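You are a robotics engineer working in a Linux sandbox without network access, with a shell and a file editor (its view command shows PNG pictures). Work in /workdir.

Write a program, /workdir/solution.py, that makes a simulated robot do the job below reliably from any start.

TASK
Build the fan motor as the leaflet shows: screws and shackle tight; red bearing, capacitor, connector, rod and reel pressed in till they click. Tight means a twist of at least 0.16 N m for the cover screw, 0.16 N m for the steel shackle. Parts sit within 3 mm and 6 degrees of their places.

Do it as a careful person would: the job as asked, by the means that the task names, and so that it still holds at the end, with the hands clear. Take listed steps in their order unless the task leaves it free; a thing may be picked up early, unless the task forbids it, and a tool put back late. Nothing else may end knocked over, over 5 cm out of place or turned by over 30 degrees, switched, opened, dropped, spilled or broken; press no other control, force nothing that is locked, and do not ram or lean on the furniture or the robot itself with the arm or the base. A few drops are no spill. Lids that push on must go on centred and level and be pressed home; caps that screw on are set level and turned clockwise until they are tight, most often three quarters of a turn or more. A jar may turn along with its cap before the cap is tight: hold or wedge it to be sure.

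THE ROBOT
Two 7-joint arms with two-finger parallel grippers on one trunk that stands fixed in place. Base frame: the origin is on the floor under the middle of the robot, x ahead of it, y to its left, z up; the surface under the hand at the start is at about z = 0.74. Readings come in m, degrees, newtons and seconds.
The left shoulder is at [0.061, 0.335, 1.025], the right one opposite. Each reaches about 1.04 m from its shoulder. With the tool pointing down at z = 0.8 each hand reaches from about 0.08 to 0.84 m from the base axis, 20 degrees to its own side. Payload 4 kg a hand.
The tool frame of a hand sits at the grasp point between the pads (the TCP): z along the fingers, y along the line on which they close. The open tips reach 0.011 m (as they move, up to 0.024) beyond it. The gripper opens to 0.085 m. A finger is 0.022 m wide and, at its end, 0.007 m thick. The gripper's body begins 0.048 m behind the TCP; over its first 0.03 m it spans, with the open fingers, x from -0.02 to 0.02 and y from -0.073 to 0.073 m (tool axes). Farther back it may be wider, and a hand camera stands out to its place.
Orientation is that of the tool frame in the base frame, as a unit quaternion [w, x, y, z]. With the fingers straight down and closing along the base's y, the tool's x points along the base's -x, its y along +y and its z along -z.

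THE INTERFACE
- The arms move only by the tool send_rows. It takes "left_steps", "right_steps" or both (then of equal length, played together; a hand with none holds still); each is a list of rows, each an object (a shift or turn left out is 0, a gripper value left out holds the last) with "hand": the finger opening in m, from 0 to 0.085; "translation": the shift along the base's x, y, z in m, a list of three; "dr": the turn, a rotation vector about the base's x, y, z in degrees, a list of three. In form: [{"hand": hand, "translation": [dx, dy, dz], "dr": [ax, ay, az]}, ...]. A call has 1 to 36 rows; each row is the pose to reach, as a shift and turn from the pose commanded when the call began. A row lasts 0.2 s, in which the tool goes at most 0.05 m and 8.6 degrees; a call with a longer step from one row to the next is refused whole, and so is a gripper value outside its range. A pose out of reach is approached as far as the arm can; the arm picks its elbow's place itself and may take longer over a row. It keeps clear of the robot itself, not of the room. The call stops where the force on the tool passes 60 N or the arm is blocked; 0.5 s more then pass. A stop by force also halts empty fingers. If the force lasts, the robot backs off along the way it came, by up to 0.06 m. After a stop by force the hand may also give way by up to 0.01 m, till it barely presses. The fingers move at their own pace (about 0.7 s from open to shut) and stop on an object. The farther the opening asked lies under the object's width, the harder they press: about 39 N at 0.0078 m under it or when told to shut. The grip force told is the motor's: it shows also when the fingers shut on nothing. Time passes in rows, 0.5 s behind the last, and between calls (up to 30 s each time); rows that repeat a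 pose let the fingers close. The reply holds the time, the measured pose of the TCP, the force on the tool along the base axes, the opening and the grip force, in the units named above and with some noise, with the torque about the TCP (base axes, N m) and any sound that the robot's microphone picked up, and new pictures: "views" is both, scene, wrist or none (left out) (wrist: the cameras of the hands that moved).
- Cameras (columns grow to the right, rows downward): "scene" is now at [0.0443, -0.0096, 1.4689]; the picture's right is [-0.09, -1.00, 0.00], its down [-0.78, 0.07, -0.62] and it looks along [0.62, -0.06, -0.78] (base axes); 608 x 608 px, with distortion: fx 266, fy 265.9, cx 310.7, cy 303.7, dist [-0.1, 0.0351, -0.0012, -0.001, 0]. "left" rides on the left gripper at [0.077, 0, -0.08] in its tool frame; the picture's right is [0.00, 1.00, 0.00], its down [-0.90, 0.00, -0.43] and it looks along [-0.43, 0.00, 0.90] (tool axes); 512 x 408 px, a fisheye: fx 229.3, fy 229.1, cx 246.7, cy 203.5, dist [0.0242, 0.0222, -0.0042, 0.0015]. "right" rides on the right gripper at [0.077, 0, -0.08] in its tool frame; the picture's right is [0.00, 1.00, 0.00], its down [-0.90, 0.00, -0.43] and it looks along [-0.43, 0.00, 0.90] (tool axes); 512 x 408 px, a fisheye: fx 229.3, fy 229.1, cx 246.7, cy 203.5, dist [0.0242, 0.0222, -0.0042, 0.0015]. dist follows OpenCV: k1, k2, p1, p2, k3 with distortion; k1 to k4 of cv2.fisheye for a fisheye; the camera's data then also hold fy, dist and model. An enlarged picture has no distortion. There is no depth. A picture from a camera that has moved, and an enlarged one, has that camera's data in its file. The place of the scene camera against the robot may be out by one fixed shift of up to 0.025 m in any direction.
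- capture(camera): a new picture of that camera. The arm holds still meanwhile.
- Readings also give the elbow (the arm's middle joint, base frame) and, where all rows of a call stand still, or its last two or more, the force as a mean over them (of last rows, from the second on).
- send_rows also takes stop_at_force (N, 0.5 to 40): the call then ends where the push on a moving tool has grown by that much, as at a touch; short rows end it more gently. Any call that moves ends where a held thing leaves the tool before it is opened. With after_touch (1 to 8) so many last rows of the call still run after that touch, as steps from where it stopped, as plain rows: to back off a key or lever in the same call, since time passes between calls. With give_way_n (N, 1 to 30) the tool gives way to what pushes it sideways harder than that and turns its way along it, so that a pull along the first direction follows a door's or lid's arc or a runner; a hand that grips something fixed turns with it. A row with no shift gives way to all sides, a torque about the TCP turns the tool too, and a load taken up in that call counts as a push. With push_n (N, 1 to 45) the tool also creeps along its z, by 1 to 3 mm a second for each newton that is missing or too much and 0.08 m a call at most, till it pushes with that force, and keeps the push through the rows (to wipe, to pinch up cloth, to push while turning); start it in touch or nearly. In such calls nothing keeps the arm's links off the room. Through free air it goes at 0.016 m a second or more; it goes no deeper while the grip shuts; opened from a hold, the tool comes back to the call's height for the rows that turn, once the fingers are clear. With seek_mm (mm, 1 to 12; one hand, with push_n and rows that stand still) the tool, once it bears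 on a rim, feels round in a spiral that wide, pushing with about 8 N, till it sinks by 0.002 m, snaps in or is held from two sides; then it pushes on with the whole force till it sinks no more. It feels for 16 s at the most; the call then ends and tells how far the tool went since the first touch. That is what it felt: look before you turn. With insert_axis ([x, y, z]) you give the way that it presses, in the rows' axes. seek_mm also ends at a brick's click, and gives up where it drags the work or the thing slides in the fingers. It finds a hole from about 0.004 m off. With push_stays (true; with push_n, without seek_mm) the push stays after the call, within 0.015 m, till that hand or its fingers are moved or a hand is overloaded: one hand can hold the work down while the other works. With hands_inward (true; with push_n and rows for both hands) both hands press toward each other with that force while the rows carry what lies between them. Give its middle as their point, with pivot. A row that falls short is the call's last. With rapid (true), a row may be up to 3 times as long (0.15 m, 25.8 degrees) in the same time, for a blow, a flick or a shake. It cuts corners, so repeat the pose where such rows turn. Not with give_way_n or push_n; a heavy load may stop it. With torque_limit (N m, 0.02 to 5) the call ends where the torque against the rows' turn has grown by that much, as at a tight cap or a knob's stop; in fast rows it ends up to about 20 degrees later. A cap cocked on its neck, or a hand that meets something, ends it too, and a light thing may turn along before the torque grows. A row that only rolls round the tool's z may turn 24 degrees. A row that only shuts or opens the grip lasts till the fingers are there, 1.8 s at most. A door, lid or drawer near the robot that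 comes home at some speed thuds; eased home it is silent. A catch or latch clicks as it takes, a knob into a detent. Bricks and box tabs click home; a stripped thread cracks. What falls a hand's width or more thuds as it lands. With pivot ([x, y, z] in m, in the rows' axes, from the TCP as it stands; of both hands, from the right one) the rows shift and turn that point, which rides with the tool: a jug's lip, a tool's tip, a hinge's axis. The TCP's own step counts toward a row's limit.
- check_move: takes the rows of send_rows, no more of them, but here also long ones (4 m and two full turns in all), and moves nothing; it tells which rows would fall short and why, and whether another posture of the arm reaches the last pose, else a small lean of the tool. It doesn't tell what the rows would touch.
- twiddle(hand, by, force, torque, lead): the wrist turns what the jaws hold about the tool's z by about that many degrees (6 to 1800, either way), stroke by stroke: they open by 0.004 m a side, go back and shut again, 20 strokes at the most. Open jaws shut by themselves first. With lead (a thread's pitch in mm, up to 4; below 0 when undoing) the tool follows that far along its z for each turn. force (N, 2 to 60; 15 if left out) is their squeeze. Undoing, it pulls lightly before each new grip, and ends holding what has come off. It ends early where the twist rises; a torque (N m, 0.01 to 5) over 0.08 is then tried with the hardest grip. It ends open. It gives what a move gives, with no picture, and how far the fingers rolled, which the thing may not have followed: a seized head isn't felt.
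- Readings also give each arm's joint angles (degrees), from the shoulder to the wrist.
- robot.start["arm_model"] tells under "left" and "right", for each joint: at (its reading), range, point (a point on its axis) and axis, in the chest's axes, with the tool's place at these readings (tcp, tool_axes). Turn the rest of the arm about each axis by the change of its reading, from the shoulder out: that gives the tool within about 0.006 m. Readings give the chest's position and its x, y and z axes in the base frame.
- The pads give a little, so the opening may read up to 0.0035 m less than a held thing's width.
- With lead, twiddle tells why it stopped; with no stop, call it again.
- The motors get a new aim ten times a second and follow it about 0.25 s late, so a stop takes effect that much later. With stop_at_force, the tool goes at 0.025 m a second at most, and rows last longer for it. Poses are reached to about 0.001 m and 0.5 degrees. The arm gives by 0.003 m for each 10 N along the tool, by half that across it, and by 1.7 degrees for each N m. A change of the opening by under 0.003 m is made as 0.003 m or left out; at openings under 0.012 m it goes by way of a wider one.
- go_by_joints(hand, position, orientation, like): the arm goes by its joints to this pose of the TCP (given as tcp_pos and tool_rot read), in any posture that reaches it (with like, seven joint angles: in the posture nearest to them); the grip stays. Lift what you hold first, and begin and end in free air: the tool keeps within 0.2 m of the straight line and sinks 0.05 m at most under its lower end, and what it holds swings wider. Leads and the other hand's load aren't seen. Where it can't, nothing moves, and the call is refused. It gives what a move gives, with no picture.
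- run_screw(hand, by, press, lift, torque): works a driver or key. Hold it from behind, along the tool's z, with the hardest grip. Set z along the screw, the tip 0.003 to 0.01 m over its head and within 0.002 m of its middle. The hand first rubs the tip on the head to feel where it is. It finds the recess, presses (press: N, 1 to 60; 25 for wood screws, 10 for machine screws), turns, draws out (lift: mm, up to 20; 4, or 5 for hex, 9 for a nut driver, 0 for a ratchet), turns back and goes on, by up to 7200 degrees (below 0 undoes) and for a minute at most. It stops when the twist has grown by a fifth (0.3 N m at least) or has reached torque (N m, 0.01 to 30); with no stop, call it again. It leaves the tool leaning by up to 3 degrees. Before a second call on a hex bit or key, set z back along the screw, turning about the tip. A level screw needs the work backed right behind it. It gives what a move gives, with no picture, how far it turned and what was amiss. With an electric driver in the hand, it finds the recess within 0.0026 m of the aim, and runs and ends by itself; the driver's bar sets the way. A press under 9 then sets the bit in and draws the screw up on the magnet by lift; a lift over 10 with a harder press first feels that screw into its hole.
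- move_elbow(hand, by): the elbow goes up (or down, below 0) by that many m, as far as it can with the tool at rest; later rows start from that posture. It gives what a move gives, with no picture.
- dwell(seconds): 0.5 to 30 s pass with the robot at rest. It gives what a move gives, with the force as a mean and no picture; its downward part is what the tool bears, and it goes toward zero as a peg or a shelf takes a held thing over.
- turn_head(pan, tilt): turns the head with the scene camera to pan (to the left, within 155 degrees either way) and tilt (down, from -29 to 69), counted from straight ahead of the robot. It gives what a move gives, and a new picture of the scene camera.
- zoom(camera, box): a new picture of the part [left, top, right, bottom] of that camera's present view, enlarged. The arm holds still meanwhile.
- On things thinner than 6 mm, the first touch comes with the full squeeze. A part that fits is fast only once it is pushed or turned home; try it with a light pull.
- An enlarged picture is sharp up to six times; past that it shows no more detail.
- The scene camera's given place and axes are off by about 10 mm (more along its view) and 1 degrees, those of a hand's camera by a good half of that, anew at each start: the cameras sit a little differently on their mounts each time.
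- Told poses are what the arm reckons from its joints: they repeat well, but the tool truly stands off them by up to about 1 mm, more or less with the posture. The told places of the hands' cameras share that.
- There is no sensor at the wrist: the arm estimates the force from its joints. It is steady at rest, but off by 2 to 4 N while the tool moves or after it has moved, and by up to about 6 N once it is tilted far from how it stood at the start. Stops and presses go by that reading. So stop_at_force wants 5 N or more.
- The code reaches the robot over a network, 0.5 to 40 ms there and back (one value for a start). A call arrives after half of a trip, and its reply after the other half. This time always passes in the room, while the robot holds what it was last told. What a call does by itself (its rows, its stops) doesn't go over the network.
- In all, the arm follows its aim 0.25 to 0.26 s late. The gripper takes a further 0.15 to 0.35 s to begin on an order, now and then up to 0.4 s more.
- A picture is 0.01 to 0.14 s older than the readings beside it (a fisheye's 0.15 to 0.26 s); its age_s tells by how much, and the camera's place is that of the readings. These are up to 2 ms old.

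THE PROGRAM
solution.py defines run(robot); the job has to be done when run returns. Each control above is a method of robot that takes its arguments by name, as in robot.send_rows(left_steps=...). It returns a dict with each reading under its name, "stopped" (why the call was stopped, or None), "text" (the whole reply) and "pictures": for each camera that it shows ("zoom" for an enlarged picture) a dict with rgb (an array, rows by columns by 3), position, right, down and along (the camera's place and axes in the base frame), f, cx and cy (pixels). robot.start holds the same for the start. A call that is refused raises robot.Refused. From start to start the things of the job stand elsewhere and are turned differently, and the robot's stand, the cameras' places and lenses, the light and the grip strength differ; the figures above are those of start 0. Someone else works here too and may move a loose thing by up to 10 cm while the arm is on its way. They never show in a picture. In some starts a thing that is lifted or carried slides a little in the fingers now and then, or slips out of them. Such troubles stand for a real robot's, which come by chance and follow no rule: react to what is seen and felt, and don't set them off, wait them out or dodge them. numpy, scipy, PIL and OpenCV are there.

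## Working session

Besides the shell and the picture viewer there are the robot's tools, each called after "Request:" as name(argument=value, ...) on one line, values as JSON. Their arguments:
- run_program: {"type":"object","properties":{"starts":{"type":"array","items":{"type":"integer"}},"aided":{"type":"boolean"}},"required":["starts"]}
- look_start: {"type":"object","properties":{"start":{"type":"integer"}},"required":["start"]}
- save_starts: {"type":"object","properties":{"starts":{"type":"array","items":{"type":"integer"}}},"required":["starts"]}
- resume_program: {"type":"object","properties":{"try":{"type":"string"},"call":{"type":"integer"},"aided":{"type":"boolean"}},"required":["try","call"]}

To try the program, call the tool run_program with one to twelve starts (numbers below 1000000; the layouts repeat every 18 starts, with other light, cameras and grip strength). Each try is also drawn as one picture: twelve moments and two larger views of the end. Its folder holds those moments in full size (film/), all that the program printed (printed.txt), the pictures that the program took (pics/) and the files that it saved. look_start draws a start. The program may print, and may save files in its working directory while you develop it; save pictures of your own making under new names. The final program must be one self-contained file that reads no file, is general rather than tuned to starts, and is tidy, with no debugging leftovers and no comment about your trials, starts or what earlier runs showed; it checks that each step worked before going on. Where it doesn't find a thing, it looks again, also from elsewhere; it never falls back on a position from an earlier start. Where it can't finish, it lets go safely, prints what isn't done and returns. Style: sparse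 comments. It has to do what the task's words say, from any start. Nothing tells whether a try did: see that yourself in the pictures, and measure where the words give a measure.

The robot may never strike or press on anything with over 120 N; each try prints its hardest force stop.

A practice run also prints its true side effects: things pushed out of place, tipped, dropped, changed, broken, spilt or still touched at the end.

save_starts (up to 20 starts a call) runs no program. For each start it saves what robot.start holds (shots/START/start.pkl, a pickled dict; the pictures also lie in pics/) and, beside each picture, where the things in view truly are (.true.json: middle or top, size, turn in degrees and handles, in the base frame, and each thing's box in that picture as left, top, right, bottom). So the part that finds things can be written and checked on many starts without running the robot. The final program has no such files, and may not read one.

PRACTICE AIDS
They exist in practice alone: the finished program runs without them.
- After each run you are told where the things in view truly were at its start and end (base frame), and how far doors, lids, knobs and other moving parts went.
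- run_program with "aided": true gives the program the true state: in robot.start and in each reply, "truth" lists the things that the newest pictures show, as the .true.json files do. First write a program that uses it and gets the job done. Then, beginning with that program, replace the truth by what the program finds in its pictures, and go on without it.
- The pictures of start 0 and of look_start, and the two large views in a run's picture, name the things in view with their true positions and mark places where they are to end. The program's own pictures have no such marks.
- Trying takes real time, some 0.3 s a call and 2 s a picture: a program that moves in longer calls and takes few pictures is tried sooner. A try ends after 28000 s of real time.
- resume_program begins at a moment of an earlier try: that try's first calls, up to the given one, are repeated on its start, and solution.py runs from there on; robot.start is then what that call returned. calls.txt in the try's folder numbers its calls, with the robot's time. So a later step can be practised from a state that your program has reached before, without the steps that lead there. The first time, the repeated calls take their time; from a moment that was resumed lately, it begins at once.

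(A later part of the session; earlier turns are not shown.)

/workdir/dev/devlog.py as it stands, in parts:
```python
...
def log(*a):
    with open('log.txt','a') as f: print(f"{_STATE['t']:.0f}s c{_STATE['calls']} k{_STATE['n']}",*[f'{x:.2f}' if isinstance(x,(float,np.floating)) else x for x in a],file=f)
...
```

```bash
cd /workdir/runs; for s in 40 49 42 45 46; do echo "-- $s"; grep -E "driven|on head|sounded|taken|TROUBLE|hop|seek" 033_start$s/log.txt | grep -v "screw 3 the screw" | awk '{$2="";$3=""; print}' | cut -c1-100 | tr -s ' ' | tr '\n' '|' | cut -c1-1500; echo; done; grep -m1 -B3 -A24 "on head" 033_start46/log.txt | cut -c1-150 | grep stroke | tail -5;  grep "grip ring" 033_start*/log.txt | awk '{print $7}' | tr '\n' ' '
```

```text
-- 40
271s TROUBLE fitting the ring the right arm stopped: stopped in row 4 (right hand): the held thing|506s TROUBLE fitting the screw 1 the left arm stopped: stopped in row 11 (left hand): the force on|515s TROUBLE fitting the screw 1 send_rows was refused: row 1 steps farther than a row can; nothin|689s sounded -0.66 [ 0. -1.8 0.4] [419.4 -12.4 792.7] t0 err [-0.6 -1.4 -0.3] T t2 y77.0 z785|696s hop 0.00 0.00 -0.35 [0.4 0.2 0.3] 1.90 [-0.1 -2.6 2.7]|793s TROUBLE fitting the screw 2 the screw 2 is no longer where it was|886s sounded -0.14 [ 0.6 -0.4 0.6] [ 431.2 -159.4 793.2] t0 err [-0.8 -0.4 0.2] T t2 y-130.0 z785|902s hop 0.00 0.00 -0.35 [0.3 0.2 0.5] 1.90 [ 0.6 -1. 2.1]|1075s taken 29.10 [-0.3 -0.6 3.4] [-1. 1.9 -1.6]|1090s sounded [-0. -0. -1.8] [0. 1. 2.]|1105s on head [ 0.5 -0.8 -1.7] -1.70 123.40 [0.6 0.2 1.3]|1178s driven 0 -3.40|1185s sounded [-0. 0. 0.] [0.3 1. 3.2]|1200s on head [ 0.9 -1.3 -4. ] -4.89 123.40 [1.2 0.3 5.4]|1291s driven 2 -7.99|1297s sounded [-0. -0. 0.1] [ 0.1 -0.2 -0.1]|1308s on head [ 0.4 -0.1 -1.9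] -1.90 126.30 [-1.2 0.3 2.2]|1457s driven 2 -7.90|

-- 49
508s sounded 0.40 [-1.3 1.4 0.4] [350.2 54.3 793.7] t0 err [ 1.2 -0.7 0.7] T t1 y-101.0 z785|524s hop 0.00 0.00 -0.55 [-0. -0.3 0.2] 1.90 [-1.2 -1.3 4.1]|561s sounded -0.30 [-0.5 0.5 0. ] [472. 138.1 793. ] t0 err [ 1. 0.1 -0. ] T t1 y-59.0 z785|577s hop 0.00 0.00 -0.55 [0.4 1. 6.7] 1.90 [-0.6 0.2 0. ]|578s hop 0.00 0.00 -0.55 [0.7 1.4 6.7] 1.90 [-1.1 0.3 0. ]|583s sounded -0.17 [-1.2 0.1 0.8] [472.4 138.4 793.1] t0 err [ 0.4 -0.6 0.1] T t2 y-59.0 z785|597s hop 0.00 0.00 -0.55 [0.4 0.4 2.8] 1.90 [-0.8 -0.9 1.9]|598s hop 0.00 0.00 -0.55 [0.5 0.5 2.7] 1.90 [-2. -2.2 7.3]|600s hop -0.90 0.00 -0.55 [0.9 0.3 2.7] 1.90 [-2.5 -3.3 6.4]|601s hop -0.90 0.00 -0.55 [1. 0.4 2.7] 1.90 [-2.4 -3.2 6.4]|604s hop -0.90 0.80 -0.55 [0.9 0.4 2.6] 1.90 [-2.7 -2.9 6.8]|604s hop -0.90 0.80 -0.55 [0.9 0.4 2.6] 1.90 [-2.7 -2.8 6.8]|607s hop -0.90 -0.80 -0.55 [ 0.8 -0.6 2.6] 1.90 [-1.9 -1.8 7.3]|608s hop -0.90 -0.80 -0.55 [ 0.9 -0.4 2.6] 1.90 [-1.6 -1.6 7.2]|610s hop -0.00 0.80 -0.55 [0.5 0.7 2.9] 1.90 [-1.1 -0.5 0.7]|611s hop -0.00 0.80 -0.55 [0.5 0.8 2.8] 1.90 [-2.4 -2.1 6.2]|614s hop 0.00 -0.80 -0.55 [-0. -0.1 2.7] 1.90 [-2.7 -2.1 5.5]|615s hop 0.00 -0.80 -0.55 [ 0.1 -0. 2.8] 1.90 [-2.4 -1.9 5.5]|617s hop -1.80 0.00 -0.55 [ 2.1 -0.5 2.7] 1.90 [-2.5 -1.5 5.3]|618s hop -1.80 0.00 -0.55 [ 2.2 -0.3 2.7] 1.90 [-2.2 -1.3 5.3]|621s hop 0.90 -0.00 -0.55 [0.2 0.5 2.8] 1.90 [-2.3 -1.8 5.7]|622s hop 0.90 -0.00 -0.55 [0.4 0.6 2.8] 1.90 [-2. -1.6 5.6]|624s hop -1.80 -0.80 -0.55 [ 1.5 -1.7 0. ] 1.90 [-1.4 0.4 0.

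-- 42
232s TROUBLE fitting the ring the fingers did not close on the ring|255s TROUBLE fitting the ring the fingers did not close on the ring|652s sounded 0.18 [ 0.9 -0.3 2.1] [399.3 -94.5 793.5] t0 err [0.3 0.5 0.5] T t1 y-98.0 z785|665s hop 0.00 0.00 0.44 [-0.3 0.4 0.2] 1.90 [1.1 0.1 1.5]|703s sounded -0.35 [-0.3 0.3 1.4] [522.4 -13.2 792.9] t0 err [ 0.4 -0.2 -0.1] T t2 y-34.0 z785|714s hop 0.00 0.00 0.44 [0.2 0.3 0.2] 1.90 [ 0.8 -0.4 3.4]|904s sounded -0.65 [-0.8 0. 3.1] [ 531.7 -160.7 792.6] t0 err [ 0.7 1.3 -0.4] T t2 y-80.0 z785|919s hop 0.00 0.00 0.44 [ 0.3 -0.2 0.2] 1.90 [-0.4 -2.5 6.1]|972s taken 29.20 [-2.1 -2.6 3. ] [-0.2 0. 0.4]|986s sounded [ 0. -0. 1.9] [ 0.1 -0.1 2.4]|1001s on head [-0.3 1.3 -2. ] -1.96 123.60 [ 0. -1.4 1.6]|1155s driven 2 -8.46|1161s sounded [ 0. 0. -0.3] [-0.5 -0.8 0.9]|1172s on head [-0.4 0.8 -1.6] -1.61 124.20 [ 0.5 -1.5 0.1]|1324s driven 2 -7.91|1330s sounded [-0. -0. 0.1] [ 0.4 -0.9 0. ]|1347s on head [-0.9 0.6 -3. ] -2.99 135.00 [-0.6 -0.7 1.1]|1500s driven 2 -8.19|

-- 45
483s sounded 0.14 [ 0.6 1. -0.3] [450. 4.8 793.5] t0 err [1. 0.8 0.5] T t2 y-104.0 z785|496s hop 0.00 0.00 -0.34 [ 0.4 -0. 0.2] 1.90 [ 0. -0.6 2.2]|542s sounded -0.65 [0.6 0.2 1.2] [582.8 -60.5 792.8] t0 err [ 0.8 0.5 -0.2] T t3 y-125.0 z785|557s hop 0.00 0.00 -0.34 [ 0.2 0.4 -0.1] 1.90 [-0.2 2. 1.1]|741s sounded 0.18 [ 2.6 -0.2 1. ] [572.2 85.2 793.6] t0 err [ 0.2 -1.8 0.6] T t2 y76.0 z785|752s hop 0.00 0.00 -0.34 [ 0.3 -0.2 1. ] 1.90 [ 0.7 -0.2 4.4]|808s taken 29.10 [ 2.1 -1.6 0.8] [ 2. 0. -3.1]|821s sounded [ 0. -0. 1.3] [1. 0.3 2.9]|836s on head [-1.4 0.8 0.1] 0.09 130.20 [2.2 1. 0.6]|911s driven 0 -5.01|918s sounded [-0. 0. -0.2] [ 3.2 -0.4 2.1]|932s on head [-0.3 -0.5 0.3] -2.21 122.80 [ 0.9 -0.1 1.6]|1009s driven 0 -6.90|1016s sounded [-0. 0. -0.1] [2.4 1.5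 1.9]|1031s on head [ 0.3 -0.8 -0.2] -4.64 122.70 [1.2 0.1 1.2]|1068s driven 2 -8.34|1074s sounded [ 0. -0. 0.3] [0. 0.6 2. ]|1087s on head [-0.3 0.3 0. ] 0.01 129.00 [0.6 1. 1.5]|1248s driven 2 -8.20|1255s sounded [-0. 0. -0.3] [1.9 1.5 2.8]|1270s on head [-0.5 0.1 3.3] 3.34 122.50 [1.8 0.3 2.3]|1335s driven 0 -0.87|1344s sounded [ 0.1 -0. 2.7] [-0.7 0.9 3.6]|1358s on head [-0.5 0.3 -1.4] -1.37 121.40 [-0.3 -0.1 2.4]|1430s driven 0 -8.72|1436s sounded [ 0. -0. 0.4] [ 0.5 -0.3 2.1]|1451s on head [-0.2 -0.1 1.7] -3.28 120.60 [0.9 0.1 1.1]|1565s driven 0 -8.73|1572s sounded [ 0.1 -0. 1.4] [1.2 0.9 2.5]|1587s on head [-0.8 0.3 0.2] -4.81 120.10 [0.5 0.6 1.7]|1603s driven 2 -7.81|

-- 46
321s TROUBLE fitting the spacer the spacer is no longer where it was|564s sounded 0.28 [ 1.3 0.1 -0.1] [400.9 53.4 793.6] t0 err [-0.1 -1.6 0.6] T t1 y-108.0 z785|576s hop 0.00 0.00 0.20 [0.2 0.5 2.9] 1.90 [ 1.2 -0.9 0.4]|577s hop 0.00 0.00 0.20 [0.3 0.7 2.8] 1.90 [ 0. -2. 6.8]|579s hop 0.90 0.00 0.20 [ 0.2 -0.9 3. ] 1.90 [ 1.1 -1.3 0.2]|580s hop 0.90 0.00 0.20 [ 0.4 -0.6 2.8] 1.90 [-0.5 -2.8 8.4]|583s hop -0.00 0.80 0.20 [0.2 0.6 3.1] 1.90 [ 0.9 -0.7 -0.9]|584s hop -0.00 0.80 0.20 [0.4 0.9 2.9] 1.90 [-0.7 -2.7 7.8]|586s hop 0.00 -0.80 0.20 [0.6 0. 3.1] 1.90 [ 1.4 -0.4 -0.8]|587s hop 0.00 -0.80 0.20 [0.7 0.2 2.9] 1.90 [-0.2 -2.2 7.6]|590s hop 0.90 0.80 0.20 [-0.7 -0.9 0.2] 1.90 [ 1.1 -1.9 2.2]|634s sounded 0.15 [ 1.4 -0.5 0.6] [523. 135.9 793.5] t0 err [-0. -1.1 0.5] T t1 y-74.0 z785|650s hop 0.00 0.00 0.20 [0.3 1. 3. ] 1.90 [ 0.2 -0.6 1.2]|651s hop 0.00 0.00 0.20 [0.4 1.1 2.8] 1.90 [-1.7 -2.6 7.5]|654s hop 0.90 0.00 0.20 [-0.2 1.2 3.2] 1.90 [ 0.5 -0.9 0.6]|655s hop 0.90 0.00 0.20 [-0. 1.5 3. ] 1.90 [-1.2 -2.7 6.9]|658s hop -0.00 0.80 0.20 [1.3 0.6 3. ] 1.90 [ 0.2 -0.8 0.4]|659s hop -0.00 0.80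 0.20 [1.4 0.8 2.8] 1.90 [-1.3 -2.5 6.6]|661s hop 0.00 -0.80 0.20 [-0.5 -0.8 0.3] 1.90 [ 0.4 -1.7 3.9]|778s sounded 0.22 [ 0.1 -0.2 0.8] [531.7 -9.3 793.6] t0 err [-1.3 -0.3 0.6] T t2 y-38.0 z785|789s hop 0.00 0.00 0.20 [-0.5 0.5 2.9] 1.90 [ 0.3 -2.2 1. ]|790s hop 0.00 0.00 0.20 [-0.2 0.7 2.7] 1.90 [-0.8 -2.8 6.7]|792s hop 0.90 -0.00 0.20 [0.9 0.9 2.9] 1.90 [-1.2 -2.2 4.5]|793s hop 0.90 

1057s c714 k139   stroke [-1.7  1.1 -6.5] -7.57 272.26 [-0.9 -0.4  8.1] -0.15 -117.60 None T t0 y-86.0 z773
1072s c717 k139   stroke [-1.6  0.6 -6.9] -7.96 214.86 [ 2.2 -0.4 -0.3] 0.09 -66.40 stopped in row 27 (right hand): the torque grew by the amoun T t0 
1080s c720 k139   stroke [-0.2  1.6 -6.7] -7.77 50.33 [ 1.3 -0.8 -0.3] -0.10 81.40 stopped in row 4 (right hand): the torque grew by the amount T t0 y
1116s c740 k142   stroke [-0.9 -0.5 -3.4] -3.37 272.02 [-1.3 -0.8  7.9] -0.07 -129.60 None T t0 y8.0 z777
1132s c743 k142   stroke [-1.  -0.8 -4.1] -4.07 272.11 [-0.6 -0.2  7.4] -0.07 -128.90 None T t0 y98.0 z777
12.70 12.70 12.70 12.70 12.70 12.70 12.70 12.70 12.70 12.70 12.70 12.70 12.70 
```

```bash
cd /workdir; grep -m1 -A7 "== fitting the screw 3" runs/033_start40/log.txt | cut -c1-170; n=$(grep -m1 "TROUBLE fitting the screw 3" runs/033_start40/log.txt | awk '{print substr($3,2)}'); python3 dev/show.py 4 300 033_start40 $((n-2))-$((n+1)) >/dev/null
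```

```text
911s c696 k161 == fitting the screw 3
917s c701 k161   likeness 0.54 0
917s c701 k161 study screw 3 True [ 313.7 -499.2  744.1] t80 err [ 0.7 -0.2  1.1] T t78 y-33.0 z736
917s c701 k163 misfit screw 3 135.24 [  13.3 -414.6  -35.7] 79.73 57.22 True
917s c703 k163     check right right hand would fall short: row 9, 10, 11 (row 9: joint 6, 7 at its end (1 is at the shoulder); short by 0.012 m and 18.0 degrees; another
917s c705 k163 plan screw 3 right False 9.00 [21.4  0.  19.9] [-0.1 -0.4 -0.9] [-0.2 -0.4 -0.9] [ 403.4 -239.6  754.6]
928s c710 k163   recheck screw 3 0.00 [0. 0. 0.]
928s c710 k164 TROUBLE fitting the screw 3 the screw 3 is no longer where it was
```

View /tmp/m.png

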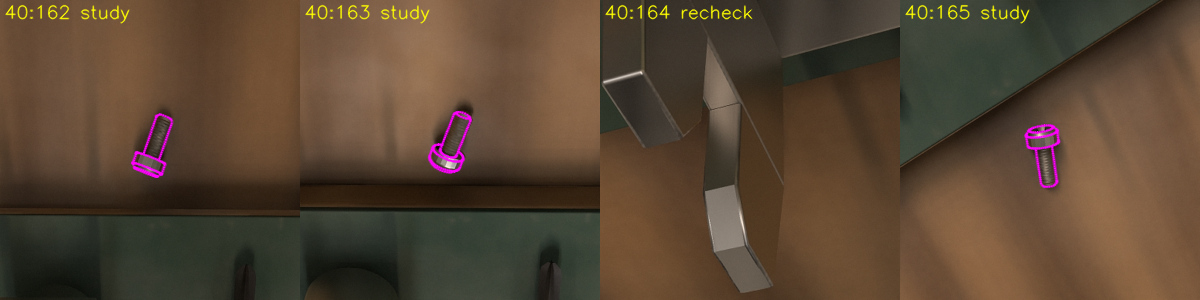

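```bash
cd /workdir/runs; awk '$1+0>=1255' 033_start45/log.txt | grep -E "stroke|tip|on head|host|driven" | awk '{$2="";$3=""; print}' | sed 's/stopped in row/S/; s/(right hand): the torque grew by the amoun*t*//; s/(left hand): the torque grew by the amoun*t*//' | tr -s ' ' | cut -c1-110; echo;  awk '$1+0>=1090 && $1+0<1300' 033_start40/log.txt | grep -E "stroke|tip|on head|host|driven" | awk '{$2="";$3=""; print}' | sed 's/stopped in row/S/; s/(right hand): the torque grew by the amoun*t*//; s/(left hand): the torque grew by the amoun*t*//' | tr -s ' ' | cut -c1-110
```

```text
1256s tip [ 6.6 -1.9 180. ]
1257s host screw 3 [-0.4 -0.2 0. ] 0.88 0.37
1270s on head [-0.5 0.1 3.3] 3.34 122.50 [1.8 0.3 2.3]
1285s stroke [-0.6 -0.6 2.5] 2.53 272.17 [ 0.2 -0.1 10.8] 0.10 -121.70 None T t0 y167.0 z777
1301s stroke [ 1.2 -2.5 -0.9] -0.87 272.30 [ 2.1 -1.7 2.9] 0.10 -121.00 None T t0 y-68.0 z777
1318s stroke [-0.2 0.3 1.1] 1.14 272.28 [ 0.4 0.6 10.6] 0.18 -121.30 None T t0 y23.0 z776
1334s stroke [ 3.6 -4.7 -5.9] -5.93 272.31 [ 0.8 -2. 2.7] 0.15 -119.90 None T t0 y-88.0 z776
1335s driven 0 -0.87
1344s tip [ 13.5 -2.7 182.4]
1346s host screw 3 [-0.5 0. 0. ] 3.07 0.29
1358s on head [-0.5 0.3 -1.4] -1.37 121.40 [-0.3 -0.1 2.4]
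1372s stroke [ 1.1 -2.9 -5.2] -5.18 272.48 [ 1. -1.1 3.4] 0.17 -120.20 None T t0 y21.0 z775
1388s stroke [-0.3 -1.1 -3. ] -2.98 272.49 [ 0.2 1.7 12.6] 0.21 -120.10 None T t0 y111.0 z775
1404s stroke [ 4.6 -7.5 -8.7] -8.72 272.76 [ 3.2 -2.9 3.5] 0.19 -118.90 None T t0 y103.0 z775
1421s stroke [ 3.5 -3.7 -3.8] -3.76 272.50 [ 0.2 0.1 13.9] 0.03 -118.20 None T t0 y-41.0 z774
1430s driven 0 -8.72
1438s tip [ 15.7 -3.8 182.6]
1438s host screw 3 [ 0.3 0.3 -0. ] 2.91 0.40
1451s on head [-0.2 -0.1 1.7] -3.28 120.60 [0.9 0.1 1.1]
1468s stroke [-0.8 -1.6 0.7] -4.27 272.42 [-1.9 -0.9 10.2] 0.18 -120.50 None T t0 y47.0 z774
1486s stroke [-0.9 -1.4 0.1] -4.87 272.31 [-0.6 0.1 8.2] 0.21 -119.70 None T t0 y139.0 z773
1504s stroke [ 2.6 -7.8 -3.7] -8.73 272.71 [ 2.2 -2.4 3.2] 0.01 -119.30 None T t0 y87.0 z773
1520s stroke [ 4. -8.9 -2.1] -7.09 272.37 [ 3.1 -2.8 9.2] 0.06 -118.20 None T t0 y87.0 z773
1540s stroke [ 3.7 -6.8 -2.2] -7.23 272.01 [ 3.8 -1.8 10.5] 0.08 -117.80 None T t0 y87.0 z773
1556s stroke [ 0.3 -3.2 -1.5] -6.47 272.20 [ 0. -1. 12.9] 0.12 -117.70 None T t0 y-71.0 z773
1565s driven 0 -8.73
1573s tip [ 19.3 -2. 183.7]
1574s host screw 3 [-0.2 0.3 0. ] 3.90 0.36
1587s on head [-0.8 0.3 0.2] -4.81 120.10 [0.5 0.6 1.7]
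1598s stroke [-0.7 -0.2 -2.7] -7.71 56.76 [ 0.2 0.7 -0.1] 0.19 68.30 S 8 T t0 y-119.0 z773
1601s stroke [-0.3 -0.4 -2.8] -7.81 61.76 [1.5 0.6 2.6] 0.12 64.10 S 3 T t0 y-130.0 z773
1603s driven 2 -7.81

1091s tip [ -1.9 1.2 178. ]
1092s host screw 1 [-0.1 -0.8 -0. ] 0.32 0.42
1105s on head [ 0.5 -0.8 -1.7] -1.70 123.40 [0.6 0.2 1.3]
1122s stroke [ 0.7 -0.6 -3.4] -3.40 272.36 [ 0.5 0.5 10.3] -0.03 -119.30 None T t0 y-175.0 z777
1138s stroke [-0.8 -2.6 -1.1] -1.09 272.24 [-2.2 1.1 14.6] -0.05 -119.00 None T t0 y-86.0 z777
1154s stroke [ 0. -2.8 -1.7] -1.70 272.47 [ 0.3 -0.4 12.4] -0.03 -117.80 None T t0 y3.0 z776
1170s stroke [ 0.2 -2. -2.4] -2.40 272.13 [-1.6 -0.8 13.7] -0.04 -117.10 None T t0 y91.0 z776
1178s driven 0 -3.40
1186s tip [ -2.3 0.2 178. ]
1187s host screw 1 [-0.2 -0.7 -0. ] -0.32 0.39
1200s on head [ 0.9 -1.3 -4. ] -4.89 123.40 [1.2 0.3 5.4]
1214s stroke [ 0.2 -2.8 -2. ] -2.89 272.13 [-1.1 -0.9 17.2] 0.00 -118.70 None T t0 y-178.0 z775
1229s stroke [ 1.3 -1.1 -5.4] -6.29 272.02 [1.3 1.2 8.8] 0.09 -117.50 None T t0 y-89.0 z774
1245s stroke [ 1.4 -1. -6. ] -6.89 272.02 [-0.3 0.4 10.3] 0.06 -116.60 None T t0 y0.0 z774
1261s stroke [ 0. -2.2 -3.7] -4.59 272.13 [-1.3 -0.2 15.1] -0.02 -116.60 None T t0 y89.0 z773
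1277s stroke [ 1.5 -1.2 -7. ] -7.89 217.73 [-0.1 -0.4 0.8] 0.03 -69.00 S 27 T t0 y-118.0 z773
1287s stroke [ 1. -2. -7.1] -7.99 138.00 [-0.4 0. 2.2] 0.13 1.80 S 14 T t0 y-132.0 z773
1291s driven 2 -7.99
1298s tip [ -2.4 -0.4 178.1]
1299s host screw 2 [-0. -0.6 0. ] -1.22 0.70
```

```bash
cd /workdir/runs; cat > /tmp/f.sh <<'EOF'
#!/bin/bash
# usage: f.sh run from_s to_s [regex]
awk -v a=$2 -v b=$3 '$1+0>=a && $1+0<=b' /workdir/runs/$1/log.txt | grep -E "${4:-.}" | awk '{$2=""; print}' | sed -E 's/stopped in row/S/; s/\((right|left) hand\): the torque[a-z ]*//; s/\[ +/[/g; s/ +\]/]/g' | tr -s ' ' | cut -c1-${W:-130}
EOF
chmod +x /tmp/f.sh; for s in 39 48 47 37; do echo "-- $s"; t=$(grep -m1 "== fitting the bracket" 033_start$s/log.txt | awk '{print $1+0}'); W=75 /tmp/f.sh 033_start$s $t 9999 "misfit|heard|pressed|pushed|TROUB|seek|rod held" | grep -v "cannot get" | awk '{$2=""; print}' | sed -E 's/misfit //; s/heard: //' | cut -c1-62| tr '\n' '|' | cut -c1-2300; echo; done; /tmp/f.sh 033_start39 900 1100 stroke
```

```text
-- 39
437s  cover 0.38 [0.4 1.4 -0.1] 0.13 -0.16 True|449s  bracket 39.50 [-48.5 150.2 -56.5] 1.00 -0.51 True|492s  bracket 0.10 [-0.1 -0.4 -0.3] 0.13 0.26 True|504s  connector 44.16 [-140.6 -107.8 -69.4] 66.85 65.56 False|554s  connector 51.68 [16.5 206.1 -69.3] 0.00 29.04 False|587s  snap|587s  pushed [1.1 0.6 -1.5] [-5.2 5.3 24.2] 1|600s  connector 0.22 [0.1 0.9 0.4] 0.40 0.26 True|612s  capacitor 32.17 [62.7 -126.3 -60.8] 90.00 -134.29 False|639s  capacitor 62.13 [57.6 -250.7 -60.8] 90.00 -119.18 False|689s  capacitor 66.15 [15.1 264.2 -69.3] 0.01 180.17 False|717s  snap|717s  pushed [1.1 -2.7 -2.3] [-4. 2.4 22.8] 2|730s  capacitor 0.13 [0. -0. -0.5] 1.17 -0.41 True|741s  rod 48.54 [148.7 -124.9 -81.] 0.00 -1.28 False|772s  snap|772s  pushed [2.8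 2.2 -0.2] [-1.8 -0.8 21.9] 2|783s  rod 0.22 [1.5 1. -0.6] 0.91 1.24 True|794s  canopy 106.72 [134. 398.5 -65.5] 12.17 -0.49 True|842s  canopy 0.28 [0.2 0.9 -1.1] 0.44 -1.64 True|854s  shackle 89.16 [-41.1 -354.4 -206.] 0.36 0.82 False|898s  rod held 20.60 [-3.9 3.6 1.7] [0. -1. -0.2] [6.3 51.4 -1|1025s  shackle 0.09 [-0.2 0.2 -0.3] 0.13 -4.60 True|1034s  reel 75.51 [-40.3 -300.7 -228.2] 90.02 -6.17 False|1068s  snap|1068s  pushed [1.6 1.4 -0.4] [-1.6 -0.4 23.6] 3|1080s  reel 0.65 [0.5 0.4 1.2] 88.66 0.86 True|

-- 48
510s  cover 0.39 [0.3 0.6 0.5] 0.14 0.35 True|522s  bracket 39.80 [-50.1 151. -56.6] 1.18 1.53 True|568s  bracket 0.53 [0.6 0.3 -0.2] 2.65 -0.76 True|575s  connector 37.33 [-140.7 -50.1 -62.8] 180.00 -91.78 False|614s  connector 33.42 [127.7 39.7 -51.1] 179.71 -118.36 False|655s  connector 52.72 [14.3 219.6 -55.2] 90.00 92.47 False|706s  connector 64.83 [39. -256.4 -69.2] 0.00 151.12 False|736s  pushed [0.9 2.3 -1.1] [-4. -1.8 23.3] 1|754s  pressed [1.9 3.4 -1.6] [-3.5 -1.8 26.1] 0|756s  pressed [2.3 3.9 -1.7] [-5.9 -4. 41.8] 0|764s  connector 0.57 [-0.9 0. 1.4] 2.17 0.12 False|776s  pressed [1.5 3.4 -1.7] [-3.2 -0.4 26.2] 0|779s  pressed [1.9 3.9 -1.9] [-4.8 -3. 42.] 0|790s  connector 0.30 [-0.1 1. 0.8] 0.24 -0.36 False|802s  snap|802s  pressed [1.1 4.5 -2.] [-3.9 -0.6 24.2] 1|810s  connector 0.47 [-0.2 1.5 1.2] 0.68 0.34 True|815s  capacitor 35.87 [58.4 -123.3 -60.7] 90.00 87.00 False|852s  capacitor 39.58 [123.8 101. -60.7] 90.00 32.94 False|896s  capacitor 36.03 [49.9 -135.2 -69.2] 0.00 1.15 False|927s  snap, pop|927s  pushed [0.3 -0.6 -1.8] [-5.2 -5.9 22.6] 3|928s  snap|939s  capacitor 0.31 [0.9 1.4 0.2] 2.78 180.23 True|945s  rod 48.78 [148.6 -126.4 -80.9] 0.00 -0.99 False|978s  snap, pop|978s  pushed [2.4 2.7 -1.] [-1.1 -0.5 21.3] 5|979s  snap|988s  rod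 0.21 [-0.9 0.1 0.3] 0.17 -1.21 True|998s  canopy 95.99 [146.3 355. -63.8] 0.00 0.55 True|1042s  canopy 0.15 [0.7 -0.2 0.1] 0.51 -3.06 True|1055s  shackle 89.97 [-41.2 -358. -205.3] 1.19 -0.21 False|1090s  shackle 51.58 [55.1 -164.6 -206.3] 0.00 151.28 False|1143s  rod held 20.40 [-0.2 0.5 0.5] [-0.3 -0.9 -0.2] [0.9 50.|1259s  shackle 0.48 [-1.7 0.1 -1.9] 0.18 -6.08 True|1268s  reel 75.75 [-40.3 -302.4 -227.3] 90.17 -3.27 False|1308s  snap|1308s  pushed [0.8 1.9 0.8] [-1.5 0.2 22.6] 7|1322s  reel 0.48 [-0.3 0.9 0.9] 89.05 -0.20 True|

-- 47
679s  cover 0.35 [0.2 -0.3 0.1] 0.07 -0.31 True|691s  bracket 44.20 [-13.3 176.6 -57.8] 4.42 -149.74 True|702s  TROUBLE fitting the bracket the bracket is no longer whe|722s  bracket 57.19 [15.9 228.2 -58.9] 0.00 -145.13 True|762s  bracket 0.32 [-0.6 0.9 -0.8] 0.78 1.58 True|773s  connector 41.28 [-148.2 -87. -75.8] 85.00 160.58 False|818s  connector 52.10 [9.9 215.9 -62.8] 90.00 27.27 False|874s  connector 52.18 [15.3 208.1 -69.4] 0.00 27.76 False|903s  snap|903s  pushed [1.1 1.4 -1.3] [-5.2 6.9 22.9] 1|915s  connector 0.12 [-0.1 0.4 0.2] 0.70 0.60 True|926s  capacitor 39.76 [-106.5 -103.1 -60.9] 90.00 -82.47 False|996s  capacitor 67.82 [12.5 271. -69.3] 0.00 -1.82 False|1031s  pushed [1.5 -1.9 -1.1] [-6.1 6. 24.] 1|1044s  pressed [1.9 -3.9 -0.6] [-2.4 1.6 25.] 0|1047s  snap|1047s  pressed [1.9 -6.6 -0.8] [-6. 4. 41.4] 1|1058s  capacitor 0.35 [2. -0. -0.8] 3.13 1.75 True|1069s  rod 48.63 [149.2 -124.8 -81.] 0.00 1.27 False|1102s  snap|1102s  pushed [1.5 1.5 0.] [-3. -3.2 22.7] 2|1114s  rod 0.39 [1.4 0.6 1.] 0.18 1.39 True|1126s  canopy 107.53 [179.7 385.2 -68.8] 9.36 -0.27 True|1174s  canopy 0.22 [1.4 0.1 -0.8] 1.12 6.48 True|1187s  shackle 89.18 [-39.7 -354.7 -205.1] 0.57 -0.42 False|1230s  rod held 20.80 [-0.9 2.7 -0.4] [0. -1. -0.2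] [1.2 50.7 |1346s  shackle 0.34 [-0.2 -1. -1.4] 0.39 1.13 True|1355s  reel 75.62 [-40.6 -299.2 -226.6] 91.27 -3.68 False|1388s  snap|1388s  pressed [1.1 1.3 -0.7] [-3.4 -0.9 25.2] 1|1398s  reel 0.48 [0.6 0.5 1.1] 89.70 -0.74 True|

-- 37
454s  cover 0.17 [-0.4 0.3 0.3] 0.04 0.12 True|468s  bracket 39.70 [-49.8 150.8 -56.5] 0.50 -0.02 True|478s  bracket 39.72 [-49.8 150.7 -56.8] 1.95 0.01 True|488s  bracket 39.71 [-49.7 150.7 -56.9] 1.95 -0.14 True|498s  bracket 39.74 [-50.1 150.9 -56.8] 0.11 0.39 True|508s  bracket 39.72 [-49.8 150.9 -56.9] 0.11 0.18 True|517s  bracket 39.68 [-49.5 150.8 -56.8] 0.11 -0.08 True|527s  bracket 39.67 [-49. 150.9 -56.8] 0.11 1.18 True|538s  bracket 39.78 [-49.9 151.1 -56.8] 0.11 -0.15 True|548s  bracket 39.77 [-50. 151.2 -57.1] 0.83 -0.83 True|571s  TROUBLE fitting the bracket the left arm stopped: S 3 (l|580s  rod 48.74 [150.3 -124.2 -81.] 0.00 0.10 False|614s  snap|614s  pushed [2.2 -2.1 -3.] [-1.9 0.9 21.2] 2|624s  rod 0.11 [0.1 0.8 -0.4] 0.57 -0.21 True|632s  canopy 87.51 [129.7 325.1 -64.] 0.00 -0.22 True|677s  canopy 0.22 [-0.9 0. -0.4] 0.27 -2.66 True|689s  shackle 89.41 [-40.1 -355.5 -204.6] 0.31 -0.22 False|750s  rod held 20.00 [3.2 -0.9 0.4] [-0.3 0.9 -0.2] [8.4 53.1 |863s  shackle 0.20 [0.4 0.5 -0.7] 0.58 -1.18 True|877s  reel 112.16 [19.3 -467.1 -240.2] 90.00 95.43 False|902s  TROUBLE fitting the reel the fingers are in the way of t|919s  reel 57.06 [43.1 -207.4 -228.2] 90.00 3.45 False|951s  snap|951s  pushed [0.5 1.6 -0.6] [-1.8 -2. 23.3] 1|964s  reel 0.31 [0. 1. 0.7] 89.87 1.25 True|

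900s k146 stroke 8.00 [0. 0. -0.1] None [-0.6 1.2 1.] -0.03 -127.40 [434.4 -89.7 985.6] t0 err [-0.6 0.3 -0.4] T t0 y-98.0 z961
916s k146 stroke 162.00 [-0.3 0.5 -1.3] None [1.1 1.8 0.8] 0.08 -109.90 [434.2 -89.4 984.4] t0 err [-0.8 0.6 -0.6] T t0 y100.0 z96
933s k146 stroke 178.10 [-0.5 0.4 -1.7] None [-1.2 1.4 2.] -0.12 -107.70 [434. -89.5 984.] t1 err [-1. 0.5 -0.] T t0 y-78.0 z959
948s k146 stroke 179.50 [0. 0.5 -2.7] None [-0.2 0.6 0.9] -0.06 -107.20 [434.6 -89.5 983.] t1 err [-0.4 0.5 -0.] T t0 y103.0 z958
965s k146 stroke 179.80 [-0.1 0.6 -4.] None [0.4 -1. 2.3] -0.03 -107.10 [434.4 -89.4 981.7] t1 err [-0.6 0.6 -1.3] T t0 y-77.0 z95
979s k146 stroke 179.70 [-0.4 -0.1 -4.3] S 18 (right hand): the torq [0.9 0.3 -1.3] -0.08 -59.60 [434.4 -89.9 981.4] t1 err [-0.6 
993s k146 stroke 227.60 [-0.2 -0. -5.5] None [0. 2.3 2.9] 0.07 -101.80 [434.3 -90.2 980.2] t1 err [-0.7 -0.2 -0.8] T t0 y-73.0 z95
1003s k146 stroke 184.20 [0.2 -0.7 -5.6] S 4 (right hand): the torqu [-2.2 0.7 0.] -0.31 42.50 [434.7 -89.9 980.1] t1 err [0.7 0.1
1007s k146 stroke 167.80 [-0.1 0.6 -5.5] S 3 (right hand): the torqu [-1. 0.8 1.3] -0.25 39.80 [434.5 -88.6 980.2] t1 err [0.5 1.4
```

```bash
cd /workdir/runs; cat 0[23]*/log.txt | grep heard | sed 's/.*heard: //' | sort | uniq -c | sort -rn | head; grep -n "pop" 0[23]*/log.txt | cut -c1-80 | head; /tmp/f.sh 033_start48 726 803 "settled|lowered|pushed|pressed|on top|in hand|host|study" | cut -c1-125;  /tmp/f.sh 033_start37 877 903 "plan|gauge|in hand|grip|host"
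```

```text
     45 snap
      2 snap, pop
      1 thud
      1 pop
033_start41/log.txt:552:1497s c1314 k312     heard: pop
033_start48/log.txt:287:927s c696 k135     heard: snap, pop
033_start48/log.txt:310:978s c737 k144     heard: snap, pop
728s k110 host bracket [-0.1 0.9 0.] -2.22 0.58
728s k112 in hand [385.4 35.5 857.] t0 err [-0.6 -0.5 0.] T t2 y-90.0 z848
733s k112 settled [0.1 -0.1 6.9] [0.2 0. 0.] [384.6 35.1 836.9] t0 err [-1.4 -0.9 -0.1] T t2 y-91.0 z827
734s k112 lowered 7 [0.5 0.6 -0.] -3 3.80 [-0.7 1.1 4.4]
736s k112 pushed [0.9 2.3 -1.1] [-4. -1.8 23.3] 1
751s k112 on top [0.8 0.8 0.7]
754s k112 pressed [1.9 3.4 -1.6] [-3.5 -1.8 26.1] 0
756s k112 pressed [2.3 3.9 -1.7] [-5.9 -4. 41.8] 0
764s k112 host seen bracket [3.8 0.6 -0.] -6.70
764s k112 study connector True [383.6 35.4 832.4] t2 err [-4.4 0.4 1.4] T t0 y-98.0 z822
774s k114 on top [1. 1. 0.3]
776s k114 pressed [1.5 3.4 -1.7] [-3.2 -0.4 26.2] 0
779s k114 pressed [1.9 3.9 -1.9] [-4.8 -3. 42.] 0
790s k114 host seen bracket [3.9 -0.6 -0.] -6.97
790s k114 study connector True [384.5 36.1 831.8] t0 err [-4.5 1.1 0.8] T t0 y-99.0 z822
800s k116 on top [0.5 1.1 0.5]
802s k116 pressed [1.1 4.5 -2.] [-3.9 -0.6 24.2] 1
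877s k131 plan reel right True 33.40 [15.9 0. 18.] [-0.3 0. -1.] [-0. -0. -1.] [365.9 110.4 996.2]
896s k132 grip reel 31.10 33.40 [390.7 -337.9 773.] [-0.3 0. -1.] [386. -337.9 757.5] t90 err [0. 0.1 0.5] T t180 y-2.0 z740
902s k134 host shackle [0. -0.4 0.] -1.01 0.74
902s k135 gauge 1.13 [-0.1 0.3 -1.3] [0.1 1.1 2.7] 0.45 31.10
902s k136 in hand [383.5 110. 1043.2] t89 err [0.5 1. 2.2] T t165 y-92.0 z1021
```

```bash
cd /workdir; cat src/b_parts.py | sed -n 1,116p | grep -n -A14 "^POCKETS\|^DOTS\|\"bracket\"" | cut -c1-200 | head -40
```

```text
37:POCKETS = {"capacitor": -26.0, "connector": 24.0}
38:DOTS = {"capacitor": (-10, 10), "connector": (-9, 0, 9)}
39-SHAPES = {
40-    "base": Shape(3, lathe([(0, 0), (52, 0), (79.2, 18.3), (79.2, 29), (75.7, 29), (74.5, 27.7), (74.5, 21.4),
41-                            (64.1, 21.5), (50.5, 4), (22, 3), (22.1, 8.8), (17.1, 8.8), (16.3, 3), (0, 3)], 48),
42-                  *ears(19, 29, 2.8)),
43-    "red bearing": race(16, (13, 9.2), 6.2, 10),
44-    "ring": Shape(3, lathe([(74, 0), (74, 11.5), (74, 14), (61.3, 14), (61.3, 11.5), (61.3, 0)], 48)),
45-    "stator": Shape(2, lathe([(0, 0), (6, 0), (6, 15), (59.6, 15), (59.6, 29.2), (9.5, 29.2), (9.5, 34.4),
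46-                              (7.4, 34.4), (7.4, 92.8), (6, 94.3), (0, 94.3)], 32)),
47-    "spacer": Shape(1.2, lathe([(11.4, 0), (11.4, 8), (8.5, 8), (7.75, 7), (7.75, 1), (8.5, 0)], 32)),
48-    "blue bearing": race(17.5, (14.5, 10.8), 7.75, 11),
49-    "cover": Shape(3, lathe([(79.2, 0), (79.2, 10.4), (68, 10.4), (53.2, 24.2), (24.1, 24.2), (24.1, 35),
50-                             (12.15, 35), (12.15, 32), (19, 32), (19, 21), (52, 21), (74.5, 7), (74.5, 0)], 48),
51-                   *ears(0, 4, 3.25), *[spot(x, y, 24.2, 3.3) for x, y in circle_of(12, 39.6)]),
52-    "screw": Shape(0.6, lathe([(0, 0), (1.9, 0), (2.4, 0.6), (2.4, 12), (4.5, 12), (4.5, 15), (3.5, 16.1), (0, 16.1)], 16, smooth=(2,))),
53:    "bracket": Shape(2, lathe([(11.6, 0), (11.6, 6), (42.2, 6), (42.2, 9.3), (11.6, 9.3), (11.6, 18.6), (8.6, 18.6),
54-                               (7.8, 17.8), (7.8, 0)], 32),
55-                     *pocket(POCKETS["capacitor"], 18.3, 8.8, 9.3, 13.3),
56-                     *pocket(POCKETS["connector"], 14.3, 6.8, 9.3, 13.3)),
57-    "capacitor": Shape(1.5, box(-18, 18, -8.5, 8.5, 0, 26), *[spot(x, 0, 26, 1.8) for x in DOTS["capacitor"]]),
58-    "connector": Shape(1.2, box(-14, 14, -6.5, 6.5, 0, 18), *[spot(x, 0, 18, 2.2) for x in DOTS["connector"]]),
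59-    "rod": Shape(2, lathe([(0, 0), (13.4, 0), (13.4, 43), (10.25, 43), (10.25, 123.5), (5.8, 123.5), (5.8, 138.5),
60-                           (0, 138.5)])),
61-    "canopy": Shape(2.5, lathe([(51, 0), (48.2, 35.4), (17.9, 57.8), (17.9, 78), (11.5, 78), (10.9, 77), (10.9, 56),
62-                                (46, 34), (49, 0)], 40)),
63-    "shackle": Shape(1.5, lathe([(0, 0), (13.9, 0), (13.9, 16)]), box(-14.5, 14.5, -14.9, 14.9, 16, 18.9),
64-                     *fork(11.5, 14.5), *fork(-14.5, -11.5)),
65-    "reel": Shape(1.2, lathe([(0, 0), (2.9, 0), (2.9, 7.5), (15, 7.5), (16.7, 9), (16.7, 13), (14, 18), (16.7, 23),
66-                              (16.7, 27), (15, 28.5), (2.9, 28.5), (2.9, 36), (0, 36)], 32, smooth=(4, 5, 7, 8))),
67-    "driver": Shape(2, lathe([(0, 0), (0.8, 0), (2.85, 4), (2.95, 15), (2.95, 102.7)], 16, smooth=(1, 2)),
```

```bash
cd /workdir/runs; /tmp/f.sh 033_start41 1488 1509 | cut -c1-120 | head -12; awk '$1>=1311 && $1<=1317' 033_start41/trace.txt | cut -d' ' -f1-8 | tr '\n' '|'; awk '$1>=1311 && $1<=1317' 033_start41/trace.txt | sed 's/.*\] \[/[/' | tr '\n' '|'; echo; cd ..; cat /tmp/p5.py | head -40; sed -n 20,27p dev/show.py
```

```text
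1493s k312 settled [-0. 0.1 7.] [0. 0.2 -0.] [485.8 34.6 836.4] t0 err [1.8 -0.4 0.4] T t2 y-91.0 z826
1494s k312 lowered 7 [-0.3 0.2 -2.] -2.15 3.80 [-0.7 0.9 1.5]
1497s k312 heard: pop
1497s k312 pushed [1.1 6.7 -10.3] [-2.6 3.4 23.8] 0
1498s k312 heard: snap
1502s k312 off [-2.2 -6. -8.]
1503s k312 == fitting the connector
1508s k312 host seen bracket [0.3 0.5 0.] -0.35
1508s k312 likeness 0.59 0.57
1508s k312 study connector True [485.4 34.3 830.3] t5 err [0.4 0.3 7.3] T t0 y-91.0 z814
1508s k314 misfit connector 0.60 [0.2 0.3 0.9] 5.37 1.35 True
1508s k314 == fitting the capacitor
1311 send_ r [485.7  31.3 856.9] [|1312 send_ r [484.9  31.2 856.8] [|1313 send_ r [484.6  31.3 847.8] [|1314 send_ r [486.   37.8 839.5]|1315 send_ r [486.   38.2 839.4]|1316 send_ r [486.5  36.7 841.3] [|1317 send_ r [484.1  31.8 871.4] [|[-1.   2.1 -0.7] 28.1|[-0.1  1.7  0.1] 28.1|[-0.7  0.9  1.5] 28.1|[-2.6  3.4 23.8] 28.1|[-1.9  4.1 20.2] 28.1|[-1.2  0.9  1.2] 34.1|[-0.2 -0.5 -0.1] 34.1|
import sys; sys.path.insert(0,'/workdir/dev')
from show import *
Arm.reaches=lambda self,goals: True
for run,c,name in [('032_start14',409,'screw 2'),('032_start8',933,'screw 3'),('032_start4',576,'screw 2')]:
    c=min(int(f[-8:-4]) for f in glob.glob(folder(run)+'/s[0-9]*.pkl') if int(f[-8:-4])>=c)
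    job=job_at(run,c); st=STEPS[name]; S=SHAPES[name]; g=job.bench.relief(name); pl=free_places(g,job.bench.board,9,4)
    starts=[('head',g.rest(S,OVERTURNED,pl[0])),('lie',g.rest(S,turn(Z,40)@ON_SIDE,pl[1])),('lie2',g.rest(S,turn(Z,200)@ON_SIDE,pl[0])),('strip',Pose(job.bench.board(STRIP_HOLES[0])))]
    for lab,q in starts:
        for n in SCREWS:
            if n not in job.mounted and n!=name: job.places.pop(n,None)
        job.places[name]=q; out=[]
        for k in range(5):
            P=Planner(job.arms,job.bench,name,job.seats(st),st.drop,job.arms[1]); p=P.plan(lambda a:0,7)
            if p.target is None: out.append('ROUGH'); break
            a,b=p.start@p.grasp,p.target@p.grasp
            out.append('%s w%.0f lean %.0f>%.0f tilt>%.0f'%(p.arm.side[0],p.width,angle(a.R[:,2],-Z),angle(b.R[:,2],-Z),p.target.tilt))
            if p.final: out.append('room %.1f'%clearance(job.bench.relief(name),b.R,b.p,9,2)[0]); break
            job.places[name]=p.target
        print(run,lab,out)
def bench_of(e):
    B=Bench(e['places']['board']); B.places.update(e['places']); B.backdrop=e.get('floor',B.backdrop); return B
def tags(run,a=1,b=999):
    return [(n,pickle.load(open(f,'rb'))['tag']) for n in range(a,b+1) for f in glob.glob(f'{folder(run)}/k{n:03d}.pkl')]
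def job_at(run,call):
    ns=globals(); exec(open('/workdir/dev/resume.py').read(),ns)
    job=Job.__new__(Job); restore(job,pickle.load(open(f'{folder(run)}/s{int(call):04d}.pkl','rb'))); return job
def log(*a): print(*a)
```

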